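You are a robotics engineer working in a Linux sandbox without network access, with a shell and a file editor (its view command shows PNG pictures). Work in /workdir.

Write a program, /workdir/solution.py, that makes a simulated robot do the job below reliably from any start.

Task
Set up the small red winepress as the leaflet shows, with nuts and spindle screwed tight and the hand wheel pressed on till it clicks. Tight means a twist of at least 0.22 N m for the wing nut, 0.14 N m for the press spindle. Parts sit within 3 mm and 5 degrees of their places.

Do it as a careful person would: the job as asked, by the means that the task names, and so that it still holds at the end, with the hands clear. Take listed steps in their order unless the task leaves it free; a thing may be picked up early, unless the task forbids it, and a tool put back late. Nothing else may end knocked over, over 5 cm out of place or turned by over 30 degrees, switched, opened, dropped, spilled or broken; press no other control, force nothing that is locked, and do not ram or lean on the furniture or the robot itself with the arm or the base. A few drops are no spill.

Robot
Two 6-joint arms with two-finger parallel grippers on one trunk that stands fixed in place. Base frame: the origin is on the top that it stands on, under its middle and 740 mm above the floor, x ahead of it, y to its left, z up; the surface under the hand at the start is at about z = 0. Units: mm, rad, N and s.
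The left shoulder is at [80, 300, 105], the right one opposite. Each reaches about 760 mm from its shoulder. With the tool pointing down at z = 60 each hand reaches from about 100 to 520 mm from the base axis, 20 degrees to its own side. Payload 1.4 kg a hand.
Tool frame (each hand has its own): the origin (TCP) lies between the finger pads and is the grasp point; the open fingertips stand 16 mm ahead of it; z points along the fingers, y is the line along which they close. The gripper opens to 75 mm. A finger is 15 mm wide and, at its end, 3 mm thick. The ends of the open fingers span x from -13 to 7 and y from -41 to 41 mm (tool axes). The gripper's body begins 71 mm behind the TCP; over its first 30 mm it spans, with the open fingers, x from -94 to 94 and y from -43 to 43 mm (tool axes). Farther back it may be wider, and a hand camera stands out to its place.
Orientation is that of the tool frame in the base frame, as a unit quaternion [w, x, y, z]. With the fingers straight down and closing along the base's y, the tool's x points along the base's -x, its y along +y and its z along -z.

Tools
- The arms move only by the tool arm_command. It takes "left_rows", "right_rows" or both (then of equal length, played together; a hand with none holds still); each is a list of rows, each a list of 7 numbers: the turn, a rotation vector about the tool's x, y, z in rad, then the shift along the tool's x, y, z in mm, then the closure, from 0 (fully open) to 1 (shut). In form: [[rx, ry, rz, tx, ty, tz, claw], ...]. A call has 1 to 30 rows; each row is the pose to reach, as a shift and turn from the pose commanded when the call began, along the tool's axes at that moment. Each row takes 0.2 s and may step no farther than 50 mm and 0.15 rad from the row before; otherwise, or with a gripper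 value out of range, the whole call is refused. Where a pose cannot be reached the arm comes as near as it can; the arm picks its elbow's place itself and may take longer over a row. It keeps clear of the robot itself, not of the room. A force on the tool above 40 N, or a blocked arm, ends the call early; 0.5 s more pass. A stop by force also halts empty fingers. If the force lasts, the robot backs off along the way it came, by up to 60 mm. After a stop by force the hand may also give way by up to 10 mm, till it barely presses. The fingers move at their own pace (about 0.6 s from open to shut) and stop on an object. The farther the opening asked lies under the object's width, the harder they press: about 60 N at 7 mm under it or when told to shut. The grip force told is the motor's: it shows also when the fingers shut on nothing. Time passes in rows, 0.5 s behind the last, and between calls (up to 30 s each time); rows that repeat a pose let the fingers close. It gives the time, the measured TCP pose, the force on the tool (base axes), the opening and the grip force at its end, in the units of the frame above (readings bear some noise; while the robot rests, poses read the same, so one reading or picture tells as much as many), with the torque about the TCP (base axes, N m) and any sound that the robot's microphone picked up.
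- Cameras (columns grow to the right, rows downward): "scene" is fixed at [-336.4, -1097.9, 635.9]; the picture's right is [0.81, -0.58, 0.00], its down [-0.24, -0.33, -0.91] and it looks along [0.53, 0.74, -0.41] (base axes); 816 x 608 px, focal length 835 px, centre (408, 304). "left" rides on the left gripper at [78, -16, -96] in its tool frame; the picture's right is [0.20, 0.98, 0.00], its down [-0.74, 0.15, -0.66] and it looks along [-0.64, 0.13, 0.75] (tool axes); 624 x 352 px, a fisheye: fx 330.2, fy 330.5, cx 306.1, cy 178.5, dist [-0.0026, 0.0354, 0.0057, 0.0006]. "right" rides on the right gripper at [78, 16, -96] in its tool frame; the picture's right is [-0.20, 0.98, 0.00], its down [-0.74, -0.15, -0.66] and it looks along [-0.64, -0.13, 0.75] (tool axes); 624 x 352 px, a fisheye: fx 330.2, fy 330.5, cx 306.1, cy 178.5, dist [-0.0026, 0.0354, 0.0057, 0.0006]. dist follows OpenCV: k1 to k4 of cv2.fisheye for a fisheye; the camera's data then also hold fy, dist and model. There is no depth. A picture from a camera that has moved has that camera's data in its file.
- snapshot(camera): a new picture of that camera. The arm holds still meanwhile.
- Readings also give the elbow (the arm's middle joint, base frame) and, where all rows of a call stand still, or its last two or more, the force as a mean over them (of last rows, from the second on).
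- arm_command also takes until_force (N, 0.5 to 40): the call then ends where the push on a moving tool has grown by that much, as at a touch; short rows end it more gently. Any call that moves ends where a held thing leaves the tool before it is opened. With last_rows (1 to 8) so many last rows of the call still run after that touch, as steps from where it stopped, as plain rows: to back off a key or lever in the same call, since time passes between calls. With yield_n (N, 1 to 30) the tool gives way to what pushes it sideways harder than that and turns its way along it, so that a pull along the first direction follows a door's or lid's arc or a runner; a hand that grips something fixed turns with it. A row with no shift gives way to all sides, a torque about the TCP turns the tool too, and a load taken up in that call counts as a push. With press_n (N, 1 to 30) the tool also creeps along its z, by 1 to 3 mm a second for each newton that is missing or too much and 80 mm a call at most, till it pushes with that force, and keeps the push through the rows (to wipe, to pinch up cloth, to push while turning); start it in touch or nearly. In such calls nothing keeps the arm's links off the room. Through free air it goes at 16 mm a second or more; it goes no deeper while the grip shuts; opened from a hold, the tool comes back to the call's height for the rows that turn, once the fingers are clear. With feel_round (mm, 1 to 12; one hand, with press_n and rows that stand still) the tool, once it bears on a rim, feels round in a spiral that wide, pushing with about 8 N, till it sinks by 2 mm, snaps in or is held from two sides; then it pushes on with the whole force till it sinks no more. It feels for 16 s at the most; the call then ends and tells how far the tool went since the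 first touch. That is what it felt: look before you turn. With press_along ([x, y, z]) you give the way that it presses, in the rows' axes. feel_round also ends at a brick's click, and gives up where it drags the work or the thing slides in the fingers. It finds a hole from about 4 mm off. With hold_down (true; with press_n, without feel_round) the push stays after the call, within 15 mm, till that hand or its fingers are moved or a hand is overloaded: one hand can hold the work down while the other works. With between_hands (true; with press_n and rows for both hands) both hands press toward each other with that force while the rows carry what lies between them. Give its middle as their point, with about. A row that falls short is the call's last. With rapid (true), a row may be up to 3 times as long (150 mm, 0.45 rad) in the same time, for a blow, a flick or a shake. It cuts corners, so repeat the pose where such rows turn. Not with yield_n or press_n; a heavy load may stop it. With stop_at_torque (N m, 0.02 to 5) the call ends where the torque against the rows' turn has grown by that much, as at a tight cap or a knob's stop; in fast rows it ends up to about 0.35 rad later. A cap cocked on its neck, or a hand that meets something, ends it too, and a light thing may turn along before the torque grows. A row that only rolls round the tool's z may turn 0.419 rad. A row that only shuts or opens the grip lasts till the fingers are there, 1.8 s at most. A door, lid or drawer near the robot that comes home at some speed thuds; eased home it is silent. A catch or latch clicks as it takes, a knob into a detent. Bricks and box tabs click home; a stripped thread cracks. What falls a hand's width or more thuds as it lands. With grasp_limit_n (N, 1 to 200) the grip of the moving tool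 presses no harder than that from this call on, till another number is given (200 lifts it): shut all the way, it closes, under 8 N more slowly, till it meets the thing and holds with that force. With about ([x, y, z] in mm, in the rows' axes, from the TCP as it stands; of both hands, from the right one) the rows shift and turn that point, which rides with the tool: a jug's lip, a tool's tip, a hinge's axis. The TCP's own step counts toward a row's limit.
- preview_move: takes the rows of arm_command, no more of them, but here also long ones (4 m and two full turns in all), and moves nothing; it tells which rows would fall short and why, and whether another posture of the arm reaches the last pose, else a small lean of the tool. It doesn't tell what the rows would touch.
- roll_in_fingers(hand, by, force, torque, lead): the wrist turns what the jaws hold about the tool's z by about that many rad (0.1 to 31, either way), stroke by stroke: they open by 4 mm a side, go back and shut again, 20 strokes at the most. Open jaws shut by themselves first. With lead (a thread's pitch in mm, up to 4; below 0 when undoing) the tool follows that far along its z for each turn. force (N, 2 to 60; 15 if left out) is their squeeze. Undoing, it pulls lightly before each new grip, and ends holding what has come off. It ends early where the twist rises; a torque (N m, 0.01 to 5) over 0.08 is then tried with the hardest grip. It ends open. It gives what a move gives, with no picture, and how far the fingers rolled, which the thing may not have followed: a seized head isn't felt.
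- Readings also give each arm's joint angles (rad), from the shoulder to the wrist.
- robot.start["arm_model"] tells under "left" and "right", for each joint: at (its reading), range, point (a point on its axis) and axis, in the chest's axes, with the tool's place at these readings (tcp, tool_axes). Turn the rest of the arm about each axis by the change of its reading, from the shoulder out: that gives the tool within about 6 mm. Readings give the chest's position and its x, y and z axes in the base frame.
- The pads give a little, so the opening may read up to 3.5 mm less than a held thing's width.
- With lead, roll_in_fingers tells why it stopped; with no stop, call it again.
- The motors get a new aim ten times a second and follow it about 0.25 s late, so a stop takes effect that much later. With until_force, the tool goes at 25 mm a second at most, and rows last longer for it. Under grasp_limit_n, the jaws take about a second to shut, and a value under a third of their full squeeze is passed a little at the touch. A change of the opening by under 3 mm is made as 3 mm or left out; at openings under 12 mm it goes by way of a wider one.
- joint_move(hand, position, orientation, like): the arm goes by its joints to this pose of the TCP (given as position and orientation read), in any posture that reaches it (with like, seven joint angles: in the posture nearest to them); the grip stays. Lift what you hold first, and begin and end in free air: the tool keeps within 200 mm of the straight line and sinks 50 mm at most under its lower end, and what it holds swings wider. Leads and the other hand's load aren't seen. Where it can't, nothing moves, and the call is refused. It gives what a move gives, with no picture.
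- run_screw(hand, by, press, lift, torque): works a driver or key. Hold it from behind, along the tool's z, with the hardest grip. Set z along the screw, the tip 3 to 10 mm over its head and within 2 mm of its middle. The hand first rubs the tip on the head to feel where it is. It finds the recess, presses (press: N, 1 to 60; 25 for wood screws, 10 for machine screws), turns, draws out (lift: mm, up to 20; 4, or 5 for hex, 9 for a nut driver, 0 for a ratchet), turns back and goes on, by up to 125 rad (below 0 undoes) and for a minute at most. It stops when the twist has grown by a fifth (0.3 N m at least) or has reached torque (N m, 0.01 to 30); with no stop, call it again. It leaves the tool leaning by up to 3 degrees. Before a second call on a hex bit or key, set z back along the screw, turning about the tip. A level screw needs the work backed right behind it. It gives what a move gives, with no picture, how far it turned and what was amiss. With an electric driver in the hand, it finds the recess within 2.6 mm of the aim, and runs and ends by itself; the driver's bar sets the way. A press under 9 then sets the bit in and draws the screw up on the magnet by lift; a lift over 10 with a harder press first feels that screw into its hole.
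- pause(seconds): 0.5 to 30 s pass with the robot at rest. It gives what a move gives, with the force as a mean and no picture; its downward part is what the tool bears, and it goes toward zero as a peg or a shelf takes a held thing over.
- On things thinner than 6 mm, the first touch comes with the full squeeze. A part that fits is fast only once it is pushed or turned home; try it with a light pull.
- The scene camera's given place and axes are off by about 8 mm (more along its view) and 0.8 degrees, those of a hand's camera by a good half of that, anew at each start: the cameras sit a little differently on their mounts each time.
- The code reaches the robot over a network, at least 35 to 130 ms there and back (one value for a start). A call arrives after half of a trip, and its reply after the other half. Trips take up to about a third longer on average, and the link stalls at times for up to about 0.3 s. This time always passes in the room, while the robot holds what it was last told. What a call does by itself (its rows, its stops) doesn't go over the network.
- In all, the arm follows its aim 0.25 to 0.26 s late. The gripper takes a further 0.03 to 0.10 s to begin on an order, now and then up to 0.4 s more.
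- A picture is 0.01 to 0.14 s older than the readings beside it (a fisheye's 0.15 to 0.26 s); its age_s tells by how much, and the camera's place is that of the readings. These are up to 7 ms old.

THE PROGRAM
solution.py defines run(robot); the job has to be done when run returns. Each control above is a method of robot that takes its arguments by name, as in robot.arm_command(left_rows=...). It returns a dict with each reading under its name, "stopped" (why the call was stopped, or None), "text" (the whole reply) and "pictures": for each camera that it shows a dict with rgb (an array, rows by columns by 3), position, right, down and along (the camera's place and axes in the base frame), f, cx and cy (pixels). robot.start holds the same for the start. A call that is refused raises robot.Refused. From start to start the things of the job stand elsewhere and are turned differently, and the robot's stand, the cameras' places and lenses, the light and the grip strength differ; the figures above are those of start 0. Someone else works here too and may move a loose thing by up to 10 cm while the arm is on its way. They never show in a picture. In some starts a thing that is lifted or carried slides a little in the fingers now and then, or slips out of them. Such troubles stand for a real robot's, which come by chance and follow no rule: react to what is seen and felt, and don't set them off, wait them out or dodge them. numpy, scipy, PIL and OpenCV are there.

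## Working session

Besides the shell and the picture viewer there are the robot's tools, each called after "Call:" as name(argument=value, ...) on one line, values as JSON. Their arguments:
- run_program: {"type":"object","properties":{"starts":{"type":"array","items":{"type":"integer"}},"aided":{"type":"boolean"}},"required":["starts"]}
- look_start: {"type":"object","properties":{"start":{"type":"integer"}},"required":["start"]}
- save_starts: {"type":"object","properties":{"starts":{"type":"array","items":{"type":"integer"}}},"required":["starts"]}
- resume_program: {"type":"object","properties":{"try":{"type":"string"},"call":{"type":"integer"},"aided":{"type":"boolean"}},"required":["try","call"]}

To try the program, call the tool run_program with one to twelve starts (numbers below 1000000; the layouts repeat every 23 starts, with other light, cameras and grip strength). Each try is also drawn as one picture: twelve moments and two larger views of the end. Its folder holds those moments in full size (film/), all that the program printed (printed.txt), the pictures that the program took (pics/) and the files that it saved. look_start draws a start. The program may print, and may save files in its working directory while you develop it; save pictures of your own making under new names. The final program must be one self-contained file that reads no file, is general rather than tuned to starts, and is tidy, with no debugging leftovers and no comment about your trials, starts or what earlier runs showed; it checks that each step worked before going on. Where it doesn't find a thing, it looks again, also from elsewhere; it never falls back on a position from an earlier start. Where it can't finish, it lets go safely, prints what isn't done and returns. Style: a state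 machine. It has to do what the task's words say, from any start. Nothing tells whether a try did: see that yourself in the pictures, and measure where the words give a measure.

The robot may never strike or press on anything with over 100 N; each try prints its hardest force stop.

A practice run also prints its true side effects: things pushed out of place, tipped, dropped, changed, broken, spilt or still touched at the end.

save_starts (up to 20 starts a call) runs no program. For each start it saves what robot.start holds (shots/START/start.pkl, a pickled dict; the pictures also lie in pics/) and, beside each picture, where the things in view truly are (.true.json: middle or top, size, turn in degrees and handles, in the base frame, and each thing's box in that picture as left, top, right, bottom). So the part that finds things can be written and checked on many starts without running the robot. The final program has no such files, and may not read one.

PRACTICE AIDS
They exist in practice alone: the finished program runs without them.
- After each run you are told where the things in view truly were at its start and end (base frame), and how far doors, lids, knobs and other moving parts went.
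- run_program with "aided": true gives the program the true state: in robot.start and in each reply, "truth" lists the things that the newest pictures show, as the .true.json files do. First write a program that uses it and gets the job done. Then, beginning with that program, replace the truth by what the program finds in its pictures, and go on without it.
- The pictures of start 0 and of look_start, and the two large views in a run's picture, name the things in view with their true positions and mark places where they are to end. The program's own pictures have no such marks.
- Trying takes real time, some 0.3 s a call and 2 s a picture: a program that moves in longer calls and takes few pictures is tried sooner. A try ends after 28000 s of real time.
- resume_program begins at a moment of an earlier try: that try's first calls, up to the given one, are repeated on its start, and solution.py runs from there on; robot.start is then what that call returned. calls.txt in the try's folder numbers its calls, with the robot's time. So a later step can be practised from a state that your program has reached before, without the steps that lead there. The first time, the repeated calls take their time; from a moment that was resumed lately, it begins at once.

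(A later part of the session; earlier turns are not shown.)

```bash
cd /workdir; cat src/85_hands.py
```

```text
# ---------------------------------------------------------------------------
# What one hand does: taking, fitting, screwing, pressing and letting go
# ---------------------------------------------------------------------------

MOVED_ON_TABLE = np.array([5, 5, 0.2, 0.002, 0.002, 0.1])
LEANING = np.array([0, 0, 0, 0.04, 0.04, 0])
IN_HAND = np.array([0.8, 0.25, 0.8, 0.006, 0.008, 0.01])
SLID_IN_HAND = np.array([1, 1, 4, 0.015, 0.015, 0.02])
SLIDES = shift(z=-np.arange(5, 21, 5))
LET_GO = np.array([1, 1, 1, 0.015, 0.015, 0.025])
ON_THREAD = np.array([0.2, 0.2, 0.3, 0.003, 0.003, 0.03])
PLAY = np.array([0.3, 0.3, 0.05, 0.001, 0.001, 0.005])
ROW_STEP = np.array([1, 1, 1, 0.02, 0.02, 0.03, 0.4])
SPIRAL = [key(0, np.sqrt(k) * np.array([np.cos(2.4 * k), np.sin(2.4 * k)])) for k in range(10)]
SWING = 0.55
TABLE = types.SimpleNamespace(pose=np.eye(4))


def bearing(pose):
    return heading(pose[:3, 1]) - np.pi / 2


def convincing(thing):
    """The support that a picture has to give a thing; less for one that was found again after a miss."""
    return CONVINCING * 0.8 ** len(thing.missed_at)


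class Hand(Pilot):
    def __init__(self, scene, arm):
        super().__init__(scene, arm)
        self.hold = self.grasped = None
        self.tried = []

    def pinch(self, hold):
        return self.arm.pose @ inv(hold.pose) @ hold.pinch

    def move_to(self, pose, speed=8, free=True):
        self.arm.follow(within_limits(self.arm.straight(pose), 0.015), speed, free)

    def settle_at(self, pose, tolerance, point=ORIGIN, swing=1.0):
        """Works off what the friction has left between a point of the tool and where the pose wants it."""
        for _ in range(4):
            if norm((apply(self.arm.pose, point) - apply(pose, point)) * [1, 1, 0.5]) < tolerance:
                break
            self.arm.settle(within_limits(self.arm.tool.joints_for(pose), 0.015), point, swing)

    def try_posture(self, pose):
        """Travels to a pose. The posture is noted, so that a step that has to be redone is done differently."""
        self.tried.append(self.arm.tool.joints_for(pose))
        self.travel(self.tried[-1])

    def inspect(self, thing, doubt, instead=None, as_wanted=lambda: True):
        """Looks at a thing, also from elsewhere unless it shows as wanted, and tells whether it was seen."""
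        sights, seen = [], False
        while True:
            turned = thing.pose @ spins(12)[1:6] if thing.kind == "nut" and thing.seated else ()
            shown = self.scene.examine(self.arm, thing, doubt, instead=instead, others=turned) > convincing(thing)
            if shown and as_wanted():
                return True
            sights.append(unit(thing.middle - self.arm.eye.pose[:3, 3]))
            seen, q = seen or shown, self.viewpoint(thing.middle, 190, 50, sights) if len(sights) < 3 else None
            if q is None:
                return seen
            self.travel(q)

    def look_round(self, point, distance, count):
        """Pictures of the table round a point, from several sides."""
        pictures = []
        self.withdraw()
        self.arm.grip(FULL_OPENING)
        for pitch, hidden_too in zip((75, 60, 60, 60) * 2, [False] * 4 + [True] * 4):
            sights = [unit(point - picture.eye.pose[:3, 3]) for picture in pictures]
            q = self.viewpoint(point, distance, pitch, sights, hidden_too) if len(pictures) < count else None
            if q is not None:
                self.travel(q)
                pictures.append(self.scene.search_picture(self.arm))
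        return pictures

    def look_everywhere(self):
        pictures = []
        for q, opening in zip(mirrored(SURVEY, self.arm.side), SURVEY_OPENINGS):
            if self.room(q[None], FULL_OPENING)[0] > WIDE - 6:
                self.arm.grip(opening)
                self.travel(q)
                pictures.append(self.scene.search_picture(self.arm))
        self.park()
        return pictures

    def approach(self, thing, twin, hold):
        """Goes down to a thing with open fingers, unless the pictures on the way show that it is gone."""
        arm = self.arm
        grasp = thing.pose @ twin @ hold.pose
        top = apply(thing.pose, thing.shape.ends.reshape(-1, 3))[:, 2].max()
        doubt, least = MOVED_ON_TABLE + LEANING * (thing.parent is not None), 0.77 * convincing(thing)
        arm.grip(hold.opening)
        self.try_posture(shift(z=top + 40 - grasp[2, 3]) @ grasp)
        if self.scene.examine(arm, thing, doubt) < least:
            return False
        self.move_to(shift(z=14) @ thing.pose @ twin @ hold.pose, 10)
        return self.scene.examine(arm, thing, doubt / 3) > least

    def take(self, thing, twin, hold):
        """Pinches a thing and lifts it, out of its seat the way it came; tells whether the pinch was good."""
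        arm, part = self.arm, PARTS[thing.kind]
        pose, base = thing.pose @ twin, self.scene.one(part.base)
        lifts = part.entry[::-1, :3] @ base.pose[:3, :3].T if thing.parent is base else [part.lift * UP]
        self.move_to(pose @ hold.pose, 5)
        self.settle_at(pose @ hold.pose, 1.6, FINGERTIP, 0.75)
        if hold.sink:
            rows = arm.tool.joints_for(descent(*-hold.sink * np.linspace(0, 1.5, 12).clip(0, 1)) @ pose @ hold.pose)
            arm.bear(rows, FINGERTIP, np.linspace(-1, 1.5, 12).clip(0), SWING * np.linspace(1, 0, 12))
        else:
            arm.relax()
        off = six_vector(inv(pose @ hold.pinch) @ self.pinch(hold))
        arm.grip(0, part.force)
        if not hold.fits(arm.opening):
            arm.grip(hold.opening)
            return False
        self.hold, arm.held, arm.emptied = hold, thing, False
        thing.missed_at, thing.ruled_out = [], []
        thing.put(self.pinch(hold) @ inv(hold.pinch @ motion(off * [1, 0, 1, 0, 1, 0])), IN_HAND, arm.tool, self.pinch(hold))
        self.grasped = thing.local.value
        arm.friction.expect_load(part.weight, apply(thing.local.value, thing.shape.middle))
        for lifted in shift(*np.transpose(lifts)) @ arm.pose:
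            self.move_to(lifted, 6)
        self.look_at_load()
        return True

    def has_load(self):
        return self.arm.opening > 2.5 and not self.arm.emptied

    def look_at_load(self):
        if not self.has_load():
            raise Trouble(f"the {self.arm.held.kind} has slipped out of the fingers")
        pinch = shift(*self.pinch(self.hold)[:3, 3])
        self.scene.examine(self.arm, self.arm.held, SLID_IN_HAND, pinch, self.arm.pose @ self.grasped, SLIDES @ self.arm.held.pose)

    def tool_pose(self, pose):
        """Where the tool is when its load has this pose."""
        return pose @ inv(self.arm.held.local.value)

    def guide(self, berth, start, keys):
        """Aims the load from one key to the next; the soft arm yields to what it touches."""
        keys = np.r_[[start], keys]
        counts = (np.abs(np.diff(keys, axis=0)) / ROW_STEP).max(1).astype(int) + 1
        rows = [np.linspace(a, b, n + 1)[1:] for a, b, n in zip(keys, keys[1:], counts)]
        rows = np.concatenate(rows + [keys[-1:]] * 6)
        swings = SWING * np.minimum(1, np.arange(len(rows))[::-1] / 6)
        q = self.arm.tool.joints_for(self.tool_pose(berth.pose(rows)))
        self.arm.bear(q, self.arm.held.local.value[:3, 3], rows[:, 6], swings)

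    def line_up(self, berth, place):
        thing = self.arm.held
        self.move_to(self.tool_pose(berth.pose(place)), 4)
        berth.base.loosen(PLAY)
        self.look_at_load()
        if not self.hold.fits(self.arm.opening):
            raise Trouble(f"the {thing.kind} has turned in the fingers")
        self.settle_at(self.tool_pose(berth.pose(place)), 0.8, thing.local.value[:3, 3])

    def try_seat(self, berth, start, aim, allowance):
        """One try to get the load from `start` to where it is let go; its height may read high by `allowance`."""
        thing = self.arm.held
        part = PARTS[thing.kind]
        last = start + aim
        self.line_up(berth, last)
        if len(part.catch):
            self.guide(berth, last, part.catch + aim)
            if berth.offset(thing)[1] > part.caught + allowance:
                return False
            aim = key(0, berth.place(thing)[:2])
            last = part.catch[-1] + aim
        self.guide(berth, last, part.home + aim)
        aside, above, _ = berth.offset(thing)
        return above < part.deep and (part.stride > 0 or aside < 1.1)

    def insert(self, berth):
        """Carries the load to its seat and tries, aiming a little differently each time, till it is in."""
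        arm, part = self.arm, PARTS[self.arm.held.kind]
        self.try_posture(self.tool_pose(berth.pose(part.entry[0])))
        self.look_at_load()
        for place in part.entry[1:-1]:
            self.move_to(self.tool_pose(berth.pose(place)), 6)
        start = part.entry[-1]
        for tries, aim in enumerate(SPIRAL):
            if self.try_seat(berth, start, aim * part.stride, min(0.3 * tries, 1.2)):
                return
            arm.relax()
            height = berth.offset(arm.held)[1]
            start = key(max(start[2], height + 3))
            self.move_to(shift(z=start[2] - height) @ arm.pose, 4, False)
        for place in part.entry[-2::-1]:
            self.move_to(self.tool_pose(berth.pose(place)), 6)
        raise Trouble(f"the {arm.held.kind} doesn't go into its seat")

    def fall(self, spots):
        """How far above some spots on the table the load has to be let go, because the hand is in the way."""
        return (self.dip(self.tool_pose(spots), self.hold.opening) - 1).clip(0, 20)

    def set_down(self, spot):
        thing, over = self.arm.held, shift(z=self.fall(spot)) @ spot
        self.try_posture(self.tool_pose(shift(z=18) @ over))
        self.look_at_load()
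        self.move_to(self.tool_pose(shift(z=4) @ over), 4, False)
        place = shift(*over[:3, 3])
        self.guide(Berth(TABLE, place, inv(place) @ over), key(4), [key(-1), key(-1, down=0.5)])
        self.let_go(None)
        thing.put(shift(*(thing.pose - spot)[:2, 3]) @ spot, ON_TABLE)

    def let_go(self, parent):
        arm, thing = self.arm, self.arm.held
        arm.friction.expect_load(0.0)
        arm.relax()
        thing.put(thing.pose, LET_GO, parent)
        arm.held = None
        arm.grip(min(FULL_OPENING, arm.opening + 9))

    def drag(self, thing, hooked, pull):
        """Draws a thing over the table with the shut fingertips."""
        arm, before = self.arm, thing.middle
        arm.grip(0, 10)
        self.try_posture(shift(z=25) @ hooked)
        self.scene.examine(arm, thing, MOVED_ON_TABLE)
        hooked = shift(*(thing.middle - before)[:2]) @ hooked
        self.move_to(hooked, 5)
        self.settle_at(hooked, 2, FINGER_EDGE)
        self.move_to(shift(*pull + 8 * unit(pull)) @ hooked, 6, False)
        arm.relax()
        self.move_to(shift(*25 * UP - 6 * unit(pull)) @ arm.pose, 6, False)
        thing.put(shift(*pull) @ thing.pose, ON_TABLE)

    def press(self, wheel, thumb):
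        """Presses two fingertips on the wheel's web, harder and harder, till it has clicked and sinks no more."""
        arm = self.arm
        arm.grip(THUMB_OPENING)
        self.travel(arm.tool.joints_for(shift(*apply(wheel.pose, (WEB_TOP + 14) * UP)) @ thumb))
        self.scene.examine(arm, wheel, LET_GO)
        pose = shift(*apply(wheel.pose, WEB_TOP * UP)) @ thumb
        self.move_to(shift(z=8) @ pose, 4)
        self.settle_at(shift(z=8) @ pose, 1, FINGER_EDGE)
        self.move_to(shift(z=-2) @ pose, 3, False)
        rows, forces = np.tile(arm.tool.joints_for(shift(z=-2) @ pose), (5, 1)), np.zeros(5)
        for force in CLICK_FORCES:
            forces, height = np.linspace(forces[-1], force, 6)[1:], arm.pose[2, 3]
            arm.bear(rows, FINGER_EDGE, forces)
            if arm.clicked and force > 25 and height - arm.pose[2, 3] < 2 or norm((arm.pose - pose)[:2, 3]) > 8:
                break
        arm.bear(rows, FINGER_EDGE, np.linspace(forces[-1], 0, 5))
        self.move_to(shift(z=16) @ pose, 6, False)


class Screwing:
    """Turns a part on its thread, stroke by stroke, between the bearings `high` and `low`."""

    def __init__(self, thing, hand, grips, low, high):
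        self.thing, self.hand, self.arm, self.thread = thing, hand, hand.arm, THREADS[thing.kind]
        self.grips, self.low, self.high = grips, low, high
        self.grip, self.strokes, self.snug, self.mark = None, 0, False, self.thread.tight

    axis = property(lambda self: shift(*self.thing.pose[:3, 3]))
    bearing = property(lambda self: self.low + (bearing(self.arm.pose) - self.low + 0.6) % (2 * np.pi) - 0.6)

    def take_hold(self):
        """Goes back round the part with open fingers, and pinches it as far back as it allows."""
        arm, hand, thread = self.arm, self.hand, self.thread
        period = 2 * np.pi / len(thread.twins)
        yaw = heading(self.thing.pose[:, 0])
        starts = [self.high - (self.high - yaw - (pinch.azimuth - 90) * DEG) % period for pinch in thread.pinches]
        grip, start = int(np.argmax(starts)), max(starts)
        arm.grip(thread.opening)
        arm.fix_aim()
        if self.grip is None:
            hand.travel(arm.tool.joints_for(shift(z=20) @ self.axis @ turn(2, start) @ self.grips[grip]))
        else:
            part = np.linspace(0, 1, 12)[1:]
            way = turn(2, self.bearing + part * (start - self.bearing)) @ between(*self.grips[[self.grip, grip]], part)
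            arm.follow(arm.tool.joints_for(self.axis @ way), 42)
        if self.grip is None or self.strokes % 3 == 0 or self.snug:
            hand.scene.examine(arm, self.thing, 3 * ON_THREAD)
        pose = self.axis @ turn(2, start) @ self.grips[grip]
        if norm((arm.pose - pose)[:3, 3]) > 5:
            hand.move_to(pose, 5)
        hand.settle_at(pose, 2.2)
        arm.relax()
        arm.grip(0, thread.force)
        self.grip, self.strokes = grip, self.strokes + 1
        if not max(0.5, thread.pinches[grip].width - 6) < arm.opening < thread.pinches[grip].width + 4:
            raise Trouble(f"the fingers closed to {arm.opening:.0f} mm on the {self.thing.kind}")
        self.held_at, self.held = self.bearing, (arm.pose, self.thing.pose)

    def screwed(self, angles):
        """The motion of the part when it is turned on from where it was pinched."""
        origin = self.held[1][:3, 3]
        return shift(z=-angles * self.thread.lead / (2 * np.pi)) @ about(origin, turn(2, -angles))

    def postures(self, angles):
        return self.arm.tool.joints_for(self.screwed(angles) @ self.held[0])

    def turn_through(self, rows, **options):
        try:
            self.arm.send(self.arm.lead_for(np.r_[rows, rows[-1:]]), **options)
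        finally:
            self.thing.put(self.screwed(self.held_at - self.bearing) @ self.held[1], ON_THREAD, self.thing.parent)

    def run_down(self):
        """A whole stroke, unless the part comes snug on the way."""
        rows = paced(self.postures(np.linspace(0, self.held_at - self.low, 30)), 33)
        try:
            self.turn_through(rows, stop_at_torque=self.thread.snug)
        except Trouble:
            if "torque" not in str(self.arm.reply["stopped"]):
                raise
            self.snug = True
        self.snug |= self.arm.twist > self.thread.snug

    def tighten(self):
        """Turns on in small steps, and tells whether the twist has reached its mark.

        The mark has a reserve over the twist that is asked for, part of which is given up if the grip keeps slipping.
        """
        arm, opening, twists = self.arm, self.arm.opening, [0.0]
        for angle in np.arange(self.held_at - self.bearing, self.held_at - self.low + 0.05, 4 * DEG)[1:]:
            self.turn_through(self.postures(angle - np.array([2, 0]) * DEG))
            twists.append(arm.twist)
            if twists[-1] > self.mark * (1 if twists[-2] > 0.7 * self.mark else 1.5):
                return True
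            strained = sum(twist > 0.6 * self.thread.snug for twist in twists)
            if abs(arm.opening - opening) > 2 or strained >= self.thread.steps[self.grip]:
                break
        if len(twists) > 1:
            self.snug = max(twists) > 0.6 * self.thread.snug
        if max(twists) > max(0.7 * self.mark, twists[-1]):
            self.mark = max(0.94 * self.mark, 0.8 * self.thread.tight)
        return False

    def let_go(self):
        self.arm.relax()
        self.arm.grip(self.thread.opening)
        self.arm.fix_aim()
        self.hand.withdraw()
```

```bash
cd /workdir; cat src/70_scene.py; cat src/75_paths.py
```

```text
# ---------------------------------------------------------------------------
# The scene: both arms and all things, kept up to date from pictures
# ---------------------------------------------------------------------------

# Postures of the left arm (mirrored for the right) whose pictures cover its side of the table.
SURVEY = np.array([
    [1.3, -0.15, 1.5, 1.4, 0.7, -1.9], [1.1, 0.2, 1.35, 1.3, 0.95, -1.85], [1.05, -0.35, 1.85, 1.4, 0.95, -1.85],
    [0.05, -0.1, 1.55, 1.25, 0.8, -1.8], [-0.35, 0.1, 1.25, 1.3, 0.45, -1.8], [-0.2, -0.4, 1.55, 1.45, 0, 0],
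    [-0.35, -0.2, 1.55, 1.45, -0.8, 1.85], [0.25, -0.1, 1.65, 1.3, -0.85, 1.8], [-0.3, -0.55, 1.85, 1.45, -0.9, 1.8]])
SURVEY_OPENINGS = (75, 15, 45, 15, 15, 75, 15, 30, 15)
PARK = np.array([0.6, -0.5, 1.6, 1.35, 0, 0])
FINDING_ORDER = ("press", "ring", "hoop", "yoke", "rack", "block", "plunger", "wheel", "beaker", "parcel", "spindle", "nut")
ON_TABLE = np.array([1, 1, 0.02, 2e-4, 2e-4, 0.02])
TUMBLED = np.array([2, 2, 2, 0.04, 0.04, 0.04])
ALIKE_UPSIDE_DOWN = ("ring", "parcel", "stave", "yoke", "wheel")
CONVINCING, DOUBTFUL = 0.62, 0.45
COARSE_TO_FINE = ((12, 5), (8, 2.5), (4, 1.3), (3, 0.8))


def mirrored(q, side):
    return q * [side, 1, 1, 1, side, side]


class Sighting:
    """A shape that is fixed to a frame, as one picture shows it."""

    def __init__(self, picture, frame, shape, screens, reach, offset=np.eye(4)):
        self.picture, self.frame, self.offset = picture, frame, offset
        self.edges = Edges(picture, shape, self.pose, screens, reach)

    @property
    def pose(self):
        return inv(self.picture.eye.pose) @ self.frame.pose @ self.offset

    def term(self, blur):
        T, G = self.frame.relative(self.picture.eye)
        return (adjoint(inv(self.offset)) @ G, *self.edges.pull(T @ self.offset, blur))


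class Scene:
    def __init__(self, robot):
        self.belief = Belief()
        self.arms = [Arm(robot, self.belief, hand) for hand in ("left", "right")]
        counts = dict.fromkeys(SHAPES, 1) | {"stave": 8, "nut": 2}
        self.things = [Thing(self.belief, kind) for kind, count in counts.items() for _ in range(count)]
        self.press, self.bench, self.searching = self.one("press"), None, False
        for stave, place in zip(self.all("stave"), RACK_PLACES):
            stave.put(place, [0.4, 0.4, 0.1, 0.002, 0.002, 0.01], self.one("rack"))

    def all(self, kind):
        return [thing for thing in self.things if thing.kind == kind]

    def one(self, kind):
        return self.all(kind)[0]

    def fit(self, sightings, schedule):
        """Updates the belief from the sightings that `sightings(reach)` makes, coarse to fine."""
        def rounds():
            for reach, blur in schedule:
                seen = [sighting for sighting in sightings(reach) if sighting.edges.count > 3]
                for _ in range(3):
                    yield [sighting.term(blur) for sighting in seen]
        self.belief.update(rounds())

    def sightings(self, pictures, things, reach):
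        known = [thing for thing in self.things if thing.known]
        poses = np.array([thing.pose for thing in known])
        for picture in pictures:
            seen = inv(picture.eye.pose) @ poses
            middles = np.array([apply(T, thing.shape.middle) for T, thing in zip(seen, known)])
            cones = cone(middles, [thing.shape.radius for thing in known])
            for k, thing in enumerate(known):
                if thing in things and angle_between(middles[k], UP) < 1.0 + cones[k]:
                    near = np.flatnonzero(angle_between(middles, middles[k]) < cones + cones[k])
                    screens = [apply(seen[j], known[j].shape.triangles) for j in near if j != k]
                    yield Sighting(picture, thing, thing.shape, [picture.gripper] + screens, reach)

    def finger_sightings(self, pictures, reach):
        for picture, side in itertools.product(pictures, (1, -1)):
            others = np.r_[GRIPPER_BODY.triangles, THICK_FINGERS[-side].triangles - [0, side * picture.opening / 2, 0]]
            screens = [apply(inv(picture.eye.local.value), others)]
            yield Sighting(picture, picture.eye.parent, FINGERS[side], screens, reach, shift(y=side * picture.opening / 2))

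    def survey(self):
        """Takes pictures from above with both hands. Each keeps the arm's slack at its moment."""
        for arm in self.arms:
            arm.fix_aim()
            part = np.linspace(0, 1, 9)[1:]
            lean = turn(2, arm.q[0]) @ turn(1, -0.55 * part) @ turn(2, -arm.q[0])
            lift = shift(z=(270 - arm.pose[2, 3]) * part) @ about(arm.pose[:3, 3], lean) @ arm.pose
            arm.follow(np.r_[arm.tool.joints_for(lift), [mirrored(PARK, arm.side)]])
        pictures = []
        for arm in self.arms:
            for q, opening in zip(mirrored(SURVEY, arm.side), SURVEY_OPENINGS):
                arm.claw = 1 - opening / FULL_OPENING
                arm.follow(np.linspace(arm.q, q, 30))
                tool = Tool(arm.tool.parent, arm.side, arm.tool.errors, self.belief.add(np.zeros(6), SLACK), arm.q)
                pictures.append(arm.snapshot(Frame(self.belief, tool, arm.eye.local)))
            arm.follow(np.linspace(arm.q, mirrored(PARK, arm.side), 30))
        return pictures

    def find_mount(self, arm, pictures):
        """Tries the camera all round its given place, and keeps the place from which the fingers fit best."""
        seen = list(self.finger_sightings([picture for picture in pictures if picture.wood is arm.wood], 30))
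        moves = shift(*lattice(span(8, 1), span(8, 1), span(12, 2)).T)
        scores = sum(sighting.edges.agreement(inv(moves) @ sighting.pose, 2).sum(1) for sighting in seen)
        arm.eye.local.value = arm.eye.local.value @ moves[scores.argmax()]

    def calibrate(self, pictures):
        """Finds the arms' errors from the fingers, from shared features and from the table's plane."""
        for arm in self.arms:
            self.find_mount(arm, pictures)
        self.fit(lambda reach: self.finger_sightings(pictures, reach), COARSE_TO_FINE[1:])
        for picture in pictures:
            picture.place_gripper()
        features = {picture: picture.features() for picture in pictures}
        overlaps = [Overlap(a, b, features) for a, b in itertools.combinations(pictures, 2)]
        overlaps = [overlap for overlap in overlaps if overlap.rays.shape[1] >= 8]
        self.belief.update([overlap.term(blur) for overlap in overlaps] for blur in (30, 20, 12, 8, 5, 3, 2, 1, 1))
        table = table_plane(pictures)
        for arm in self.arms:
            arm.tool.parent.local.value = inv(table) @ arm.tool.parent.pose
        ahead = level_grid((120, -150), (500, 150), 10).reshape(-1, 3)
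        for arm in self.arms:
            own = [(picture, apply(inv(picture.eye.pose), ahead)) for picture in pictures if picture.wood is arm.wood]
            seen = [picture.tints_at(points[picture.shows(points, [picture.gripper])]) for picture, points in own]
            arm.wood[:] = np.median(np.concatenate(seen), 0)
        return overlaps

    def take_stock(self):
        """Surveys the table, calibrates both arms and finds the things."""
        lasting = len(self.belief.unknowns)
        pictures = self.survey()
        overlaps = self.calibrate(pictures)
        top = TopView(pictures, AREA)
        self.bench = Bench(top)
        sheet = find_leaflet(np.concatenate([overlap.points() for overlap in overlaps]))
        if sheet is not None:
            self.one("leaflet").put(sheet, ON_TABLE * [2, 2, 1, 1, 1, 0.5])
        for kind in FINDING_ORDER:
            for thing in self.all(kind):
                self.locate(thing, top)
        self.fit(lambda reach: self.sightings(pictures, self.parts(), reach), COARSE_TO_FINE[2:])
        self.belief.drop_after(lasting)

    def parts(self):
        return [thing for thing in self.things if thing.known and thing.kind != "leaflet"]

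    def support(self, picture, thing):
        """How well the picture bears out a thing's outline, against what is usual; 0 if it hardly shows it."""
        for sighting in self.sightings([picture], [thing], 3):
            if sighting.edges.count > 12:
                return sighting.edges.agreement(sighting.pose, 0.9).mean() / USUAL_SUPPORT[thing.kind]
        return 0.0

    def examine(self, arm, thing, doubt, frame=None, instead=None, others=()):
        """Fits the scene to a new picture and tells how well it bears the thing out.

        The fit is tried with the thing as it was, shifted by `doubt`, at `instead` and at each of the `others`;
        if none of these convinces, also with the arm farther off. A thing that no fit finds is left as it was.
        """
        picture, eye = arm.snapshot(), arm.eye.pose[:3, 3]
        near = [other for other in self.parts() if other is thing or norm(other.middle - eye) < 200 + other.shape.radius]
        before = self.belief.save()

        def attempt(scale, handicap, pose=None, wide=False):
            self.belief.restore(before)
            if pose is not None:
                thing.local.value = thing.local.value @ inv(thing.pose) @ pose
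            thing.loosen(scale * doubt, frame)
            self.belief.loosen(arm.tool.slack, 3 * SLACK * wide)
            thing.root.loosen(3 * ON_TABLE * (wide and thing.root is not thing))
            self.fit(lambda reach: self.sightings([picture], near, reach), ((26, 10),) * wide + COARSE_TO_FINE)
            support = self.support(picture, thing)
            return support - handicap, support, self.belief.save()

        outcomes = [attempt(0.1, 0), attempt(1, 0.1)] + ([] if instead is None else [attempt(0.3, -0.03, instead)])
        outcomes += [attempt(0.5, 0.07, pose) for pose in others]
        if max(outcome[1] for outcome in outcomes) < CONVINCING + 0.15:
            outcomes += [attempt(0.1, 0.1, instead, True), attempt(2.5, 0.15, None, True)]
        _, support, state = max(outcomes, key=lambda outcome: outcome[0])
        self.belief.restore(state if support > DOUBTFUL else before)
        if support <= DOUBTFUL:
            near = [other for other in near if other is not thing]
            self.fit(lambda reach: self.sightings([picture], near, reach), COARSE_TO_FINE)
        return support

    def search_picture(self, arm):
        """A picture with the robot and the outlines of the known things blotted out. It keeps its camera's place."""
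        picture, before = arm.snapshot(), self.belief.save()
        self.fit(lambda reach: self.sightings([picture], self.parts(), reach), COARSE_TO_FINE)
        into, known = inv(arm.eye.pose), [thing for thing in self.things if thing.known]
        outlines = [sighting.edges for sighting in self.sightings([picture], known, 1) if sighting.edges.count]
        balls = np.concatenate([other.balls()[:-3 if other is arm else None] for other in self.arms])
        picture.blot(outlines, apply(into, balls[:, :3]), balls[:, 3])
        picture.screens = [(apply(into, thing.middle), thing.shape.radius, apply(into @ thing.pose, thing.shape.triangles))
                           for thing in known]
        picture.eye = types.SimpleNamespace(pose=arm.eye.pose, local=arm.eye.local)
        self.belief.restore(before)
        return picture

    def gaps(self, points):
        """How far points are from the table and the things."""
        return np.minimum(self.distance(points, 60), points[..., 2])

    def on_bench(self, thing, points):
        """Which points are over the part of the table on which a thing may be."""
        leaflet = self.one("leaflet")
        sheet = apply(inv(leaflet.pose), points * [1, 1, 0])
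        usable = (self.bench.inset(points) > (-70 if thing.missed_at else -30)) & (stand_distance(points) > 3)
        return usable & ~(leaflet.found & (sheet[..., 0] > 0) & (np.abs(sheet[..., 1]) < 230))

    def resting_guesses(self, thing, top, rests, count):
        """The best fits to a top view of a thing that rests on the free table."""
        staves = [stave.local.value for stave in self.all("stave") if stave.parent is thing and stave.found]
        shape = make_rack(staves) if thing.kind == "rack" else thing.shape
        allowed = self.on_bench(thing, top.grid) & (self.distance(top.grid + 4 * UP, 10) > 3)

        def overlap(pose):
            return -self.distance(apply(pose, shape.skin), 20).min()

        found = [pair for rest, period in rests for pair in top.candidates(thing.kind, shape, rest, period, allowed, count)]
        poses = [pose for score, pose in sorted(found, key=lambda pair: -pair[0]) if score > 0 and overlap(pose) < 8]
        guesses = [Guess(thing.kind, shape, pose, top.pictures) for pose in poses[:count]]
        return [guess for guess in guesses if overlap(guess.pose) < 5]

    def tumbled_guesses(self, thing, pictures, area, count):
        """The best fits of a part that may lean on other things or lie on top of them."""
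        swarm = Swarm(thing.kind, pictures)
        points = (level_grid(*area, 5)[:, :, None] + np.arange(4, 200, 5)[:, None] * UP).reshape(-1, 3)
        points = points[swarm.colour(points) > 0.3]
        gaps = self.gaps(points)
        points = points[(gaps > 1) & (gaps < 2 * thing.shape.radius) & self.on_bench(thing, points)]
        found = [pair for flock in swarm.flocks(points, count) for pair in swarm.climb(flock, self.gaps)]
        found.sort(key=lambda pair: -pair[0])
        for pose in distinct([pose for _, pose in found], thing.shape)[:count]:
            guess = Guess(thing.kind, thing.shape, pose, pictures, True)
            gaps = np.sort(self.gaps(apply(guess.pose, thing.shape.skin)))
            guess.support -= 0.15 * (gaps[0] > 10 or gaps[15] < -5 or gaps[90] < 2)
            yield guess
            rest = nearest_rest(thing.kind, guess.pose, PARTS[thing.kind].twins)
            if np.abs(apply(rest - guess.pose, thing.shape.skin)[:, 2]).max() < 7:
                yield Guess(thing.kind, thing.shape, rest, pictures)

    def accept(self, thing, guess):
        pose = guess.or_reversed().pose
        if thing.kind in ALIKE_UPSIDE_DOWN and pose[2, 2] < 0:
            pose = pose @ upside_down(thing.kind)
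        thing.put(pose, TUMBLED if guess.free else 2 * ON_TABLE)
        self.bench.take_in(apply(thing.pose, guess.shape.skin))

    def locate(self, thing, top):
        """Looks for a thing that stands as usual, wherever the table is free."""
        thing.found, count = False, 3 if thing.shape.radius > 50 else 12
        guesses = self.resting_guesses(thing, top, RESTS[thing.kind][:1], count)
        best = max(guesses, key=lambda guess: guess.merit, default=None)
        if best and best.merit > 0.15:
            self.accept(thing, best)

    def leads(self, thing, pictures, area):
        """Guesses at how a lost thing lies in an area, each at another place, the likeliest first."""
        def promise(guess):
            return guess.quality - 0.1 * guess.free

        def misses(guess):
            return sum(norm(guess.middle - place) < 15 for place in thing.missed_at + thing.ruled_out)

        count, leads = 30 if area is AREA else 14, []
        guesses = self.resting_guesses(thing, TopView(pictures, area), RESTS[thing.kind], count)
        guesses += self.tumbled_guesses(thing, pictures, area, count) if thing.kind in PARTS else []
        for guess in guesses:
            guess.support -= 0.1 * (self.bench.inset(guess.middle) < -5)
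        for guess in sorted(guesses, key=promise, reverse=True):
            if guess.quality > 0.25 and all(norm(guess.middle - lead.middle) > 30 for lead in leads):
                leads.append(guess)
        return sorted(leads, key=lambda guess: 0.12 * misses(guess) - promise(guess))

    def distance(self, points, enough, but=()):
        """The distance of points from the things, exact up to `enough`."""
        nearest = np.full(points.shape[:-1], float(enough))
        solids = [(thing.shape, thing.pose) for thing in self.things if thing.known and thing not in but]
        for shape, pose in solids:
            offsets = points - apply(pose, shape.middle)
            near = np.einsum("...i,...i", offsets, offsets) < (shape.radius + enough) ** 2
            if near.any():
                nearest[near] = np.minimum(nearest[near], shape.distance(apply(inv(pose), points[near])))
        return nearest
# ---------------------------------------------------------------------------
# Paths that keep clear of the table, the things and the robot itself
# ---------------------------------------------------------------------------

WIDE = 28.0
HIGH = np.array([0, -0.35, 1.25, 1.3, 0, 0])
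SMALL_SHIFTS = shift(*(9 * unit(lattice((-1, 0, 1), (-1, 0, 1), (0, 1))[np.arange(18) != 8] * 1.0)).T)
SMALL_TURNS = np.concatenate([shift(z=3) @ turn(axis, [-0.08, 0.08]) for axis in range(3)])


def hand_balls(side, opening):
    finger = FINGER_BALLS + [0, opening / 2, 0, 0]
    return np.r_[finger, finger * [1, -1, 1, 1], HAND_BALLS, [CAMERA_BALL * [1, side, 1, 1]]]


def joint_line(a, b):
    return np.linspace(a, b, int(np.abs((b - a) * [2, 2, 2, 1, 1, 0.6]).max() / 0.08) + 2)[1:]


class Pilot:
    """Moves one arm through the scene."""

    def __init__(self, scene, arm):
        self.scene, self.arm = scene, arm
        self.other = next(other for other in scene.arms if other is not arm)
        self.random = np.random.default_rng(0)

    def room(self, q, opening, but=(), grasping=False):
        """The least free space round the arm, and what it carries, in each posture.

        A thing that is being searched for may stand anywhere, so the height over the table counts less then.
        """
        arm, scene = self.arm, self.scene
        hand = hand_balls(arm.side, opening)
        if arm.held and not grasping:
            hand = np.r_[hand, np.c_[apply(arm.held.local.value, arm.held.shape.skin), np.zeros(150)]]
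        groups = [(6, hand), (3, LINK_BALLS[3]), (2, LINK_BALLS[2]), (1, LINK_BALLS[1])]
        as_read = links(q, arm.side)
        points, own = (np.concatenate([apply(frames[link], balls[:, :3]) for link, balls in groups], 1)
                       for frames in (arm.tool.frames(q), as_read))
        radii = np.concatenate([balls[:, 3] for _, balls in groups])
        above = points[..., 2] - radii
        if grasping:
            above[:, radii < 1] *= 6
        above = np.minimum(above - scene.bench.height(points), above / (5 if scene.searching else 1))
        coarse = np.flatnonzero((radii[:-3] > 5) | (np.arange(len(radii) - 3) % 5 == 0))
        rooms = [above, scene.distance(points, 80, (*but, arm.held)) - radii, stand_distance(own[:, :-3]) - radii[:-3],
                 UPPER_ARM.distance(apply(inv(as_read[1]), own[:, coarse[:-5]])) - radii[coarse[:-5]]]
        if not grasping:
            rooms.append(self.room_from_other(points[:, coarse]) - radii[coarse])
        return np.concatenate(rooms, 1).min(1).clip(None, WIDE)

    def dip(self, poses, opening):
        """How far the hand reaches below the table's top in some tool poses."""
        balls = hand_balls(self.arm.side, opening)
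        return (balls[:, 3] - poses[..., 2, :3] @ balls[:, :3].T - poses[..., 2, 3:]).max(-1)

    def room_from_other(self, points):
        balls = self.other.balls()
        return (norm(points[..., None, :] - balls[:, :3]) - balls[:, 3]).min(-1)

    def way_out(self, q):
        """Small steps that lead from a posture up and away into wide free space."""
        tool, opening = self.arm.tool, self.arm.opening
        path, room = [q], self.room(q[None], opening)[0]
        while room < WIDE and len(path) < 25:
            pose = tool.pose_at(path[-1])
            moves = np.r_[SMALL_SHIFTS, about(pose[:3, 3], SMALL_TURNS)]
            options = within_limits(tool.joints_for(moves @ pose), 0.03)
            rooms = self.room(options, opening)
            rises = tool.pose_at(options)[:, 2, 3] - pose[2, 3]
            best = np.argmax(rooms + 0.25 * rises - 3 * norm(options - path[-1]))
            path.append(options[best])
            room = rooms[best]

    def bridge(self, start, goal):
        """The shortest free path over random raised postures; legs are checked as they are needed."""
        opening = self.arm.opening
        needed = min(WIDE - 6, self.room(np.array([start, goal]), opening).min() - 2)
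        for scatter in (0.1, 0.25, 0.4):
            nodes = start + self.random.uniform(-0.1, 1.1, (80, 1)) * (goal - start)
            nodes[:, 1:4] += self.random.uniform(0, 1.1, (80, 1)) * (HIGH - nodes)[:, 1:4]
            nodes = within_limits(nodes + self.random.normal(0, scatter, nodes.shape), 0.05)
            nodes = np.r_[[start, goal], nodes[self.room(nodes, opening) >= WIDE]]
            lengths = norm((nodes[:, None] - nodes) * [2, 2, 2, 1, 1, 0.6]) + 0.2
            free = set()
            for _ in range(80):
                _, before = dijkstra(lengths, indices=1, return_predecessors=True)
                stops = [0]
                while before[stops[-1]] >= 0:
                    stops.append(before[stops[-1]])
                legs = list(zip(stops, stops[1:]))
                for i, j in [leg for leg in legs if leg not in free]:
                    if self.room(joint_line(nodes[i], nodes[j]), opening).min() < needed:
                        lengths[i, j] = lengths[j, i] = 0
                        break
                    free.add((i, j))
                else:
                    if legs:
                        return np.concatenate([joint_line(nodes[i], nodes[j]) for i, j in legs])
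                    break
        raise Trouble(f"the {self.arm.hand} arm finds no free path")

    def run(self, path, free=True):
        self.arm.follow(path, np.clip(1.3 * self.room(path, self.arm.opening), 8, 36), free)

    def withdraw(self):
        path = self.way_out(self.arm.q)
        if len(path) > 1:
            self.run(path[1:], False)

    def travel(self, goal):
        """Goes to a posture, by the shortest way if that is no tighter than its ends."""
        arm = self.arm
        goal = within_limits(goal, 0.02)
        if self.room(arm.q[None], arm.opening)[0] < 4:
            self.withdraw()
        path = joint_line(arm.q, goal)
        rooms = self.room(np.r_[[arm.q], path], arm.opening)
        if rooms.min() < min(rooms[0], rooms[-1]) - 1 or (rooms < WIDE - 6).sum() > 5:
            out, back = self.way_out(arm.q), self.way_out(goal)[::-1]
            path = np.r_[out[1:], self.bridge(out[-1], back[0]), back[1:]]
        self.run(path)

    def viewpoint(self, point, distance, pitch, unlike=(), hidden_too=False):
        """A free posture whose camera sees a point from about `pitch` above, unlike the given directions."""
        arm = self.arm
        azimuth, down, roll, extra = lattice(span(180, 20)[1:], pitch + span(15, 15), span(180, 20)[1:], (0, 60, 140)).T
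        sights = shift(*point) @ turn(2, azimuth * DEG) @ turn(1, (90 + down) * DEG) @ shift(z=-distance - extra)
        q = arm.tool.joints_for(sights @ turn(2, roll * DEG) @ turn(0, -0.27) @ inv(arm.eye.local.value))
        cost = 0.3 * norm(q - arm.q) + np.abs(down - pitch) / 30 + extra / 50
        for direction in unlike:
            cost += 3 * np.abs(sights[:, :3, 2] @ direction) ** 2
        order = np.argsort(cost)
        order = order[joint_room(q[order]) > 0.08]
        for chosen in (order[k:k + 30] for k in range(0, len(order), 30)):
            lines = np.linspace(sights[chosen, :3, 3], point + 45 * -sights[chosen, :3, 2], 14, axis=1)
            clear = np.minimum(self.scene.distance(lines, 10, [self.other.held]), self.room_from_other(lines) + 35)
            good = chosen[((clear.min(1) > 3) | hidden_too) & (self.room(q[chosen], arm.opening) > WIDE - 6)]
            if len(good):
                return q[good[0]]

    def park(self):
        if np.abs(self.arm.q - mirrored(PARK, self.arm.side)).max() > 0.1:
            self.travel(mirrored(PARK, self.arm.side))
```

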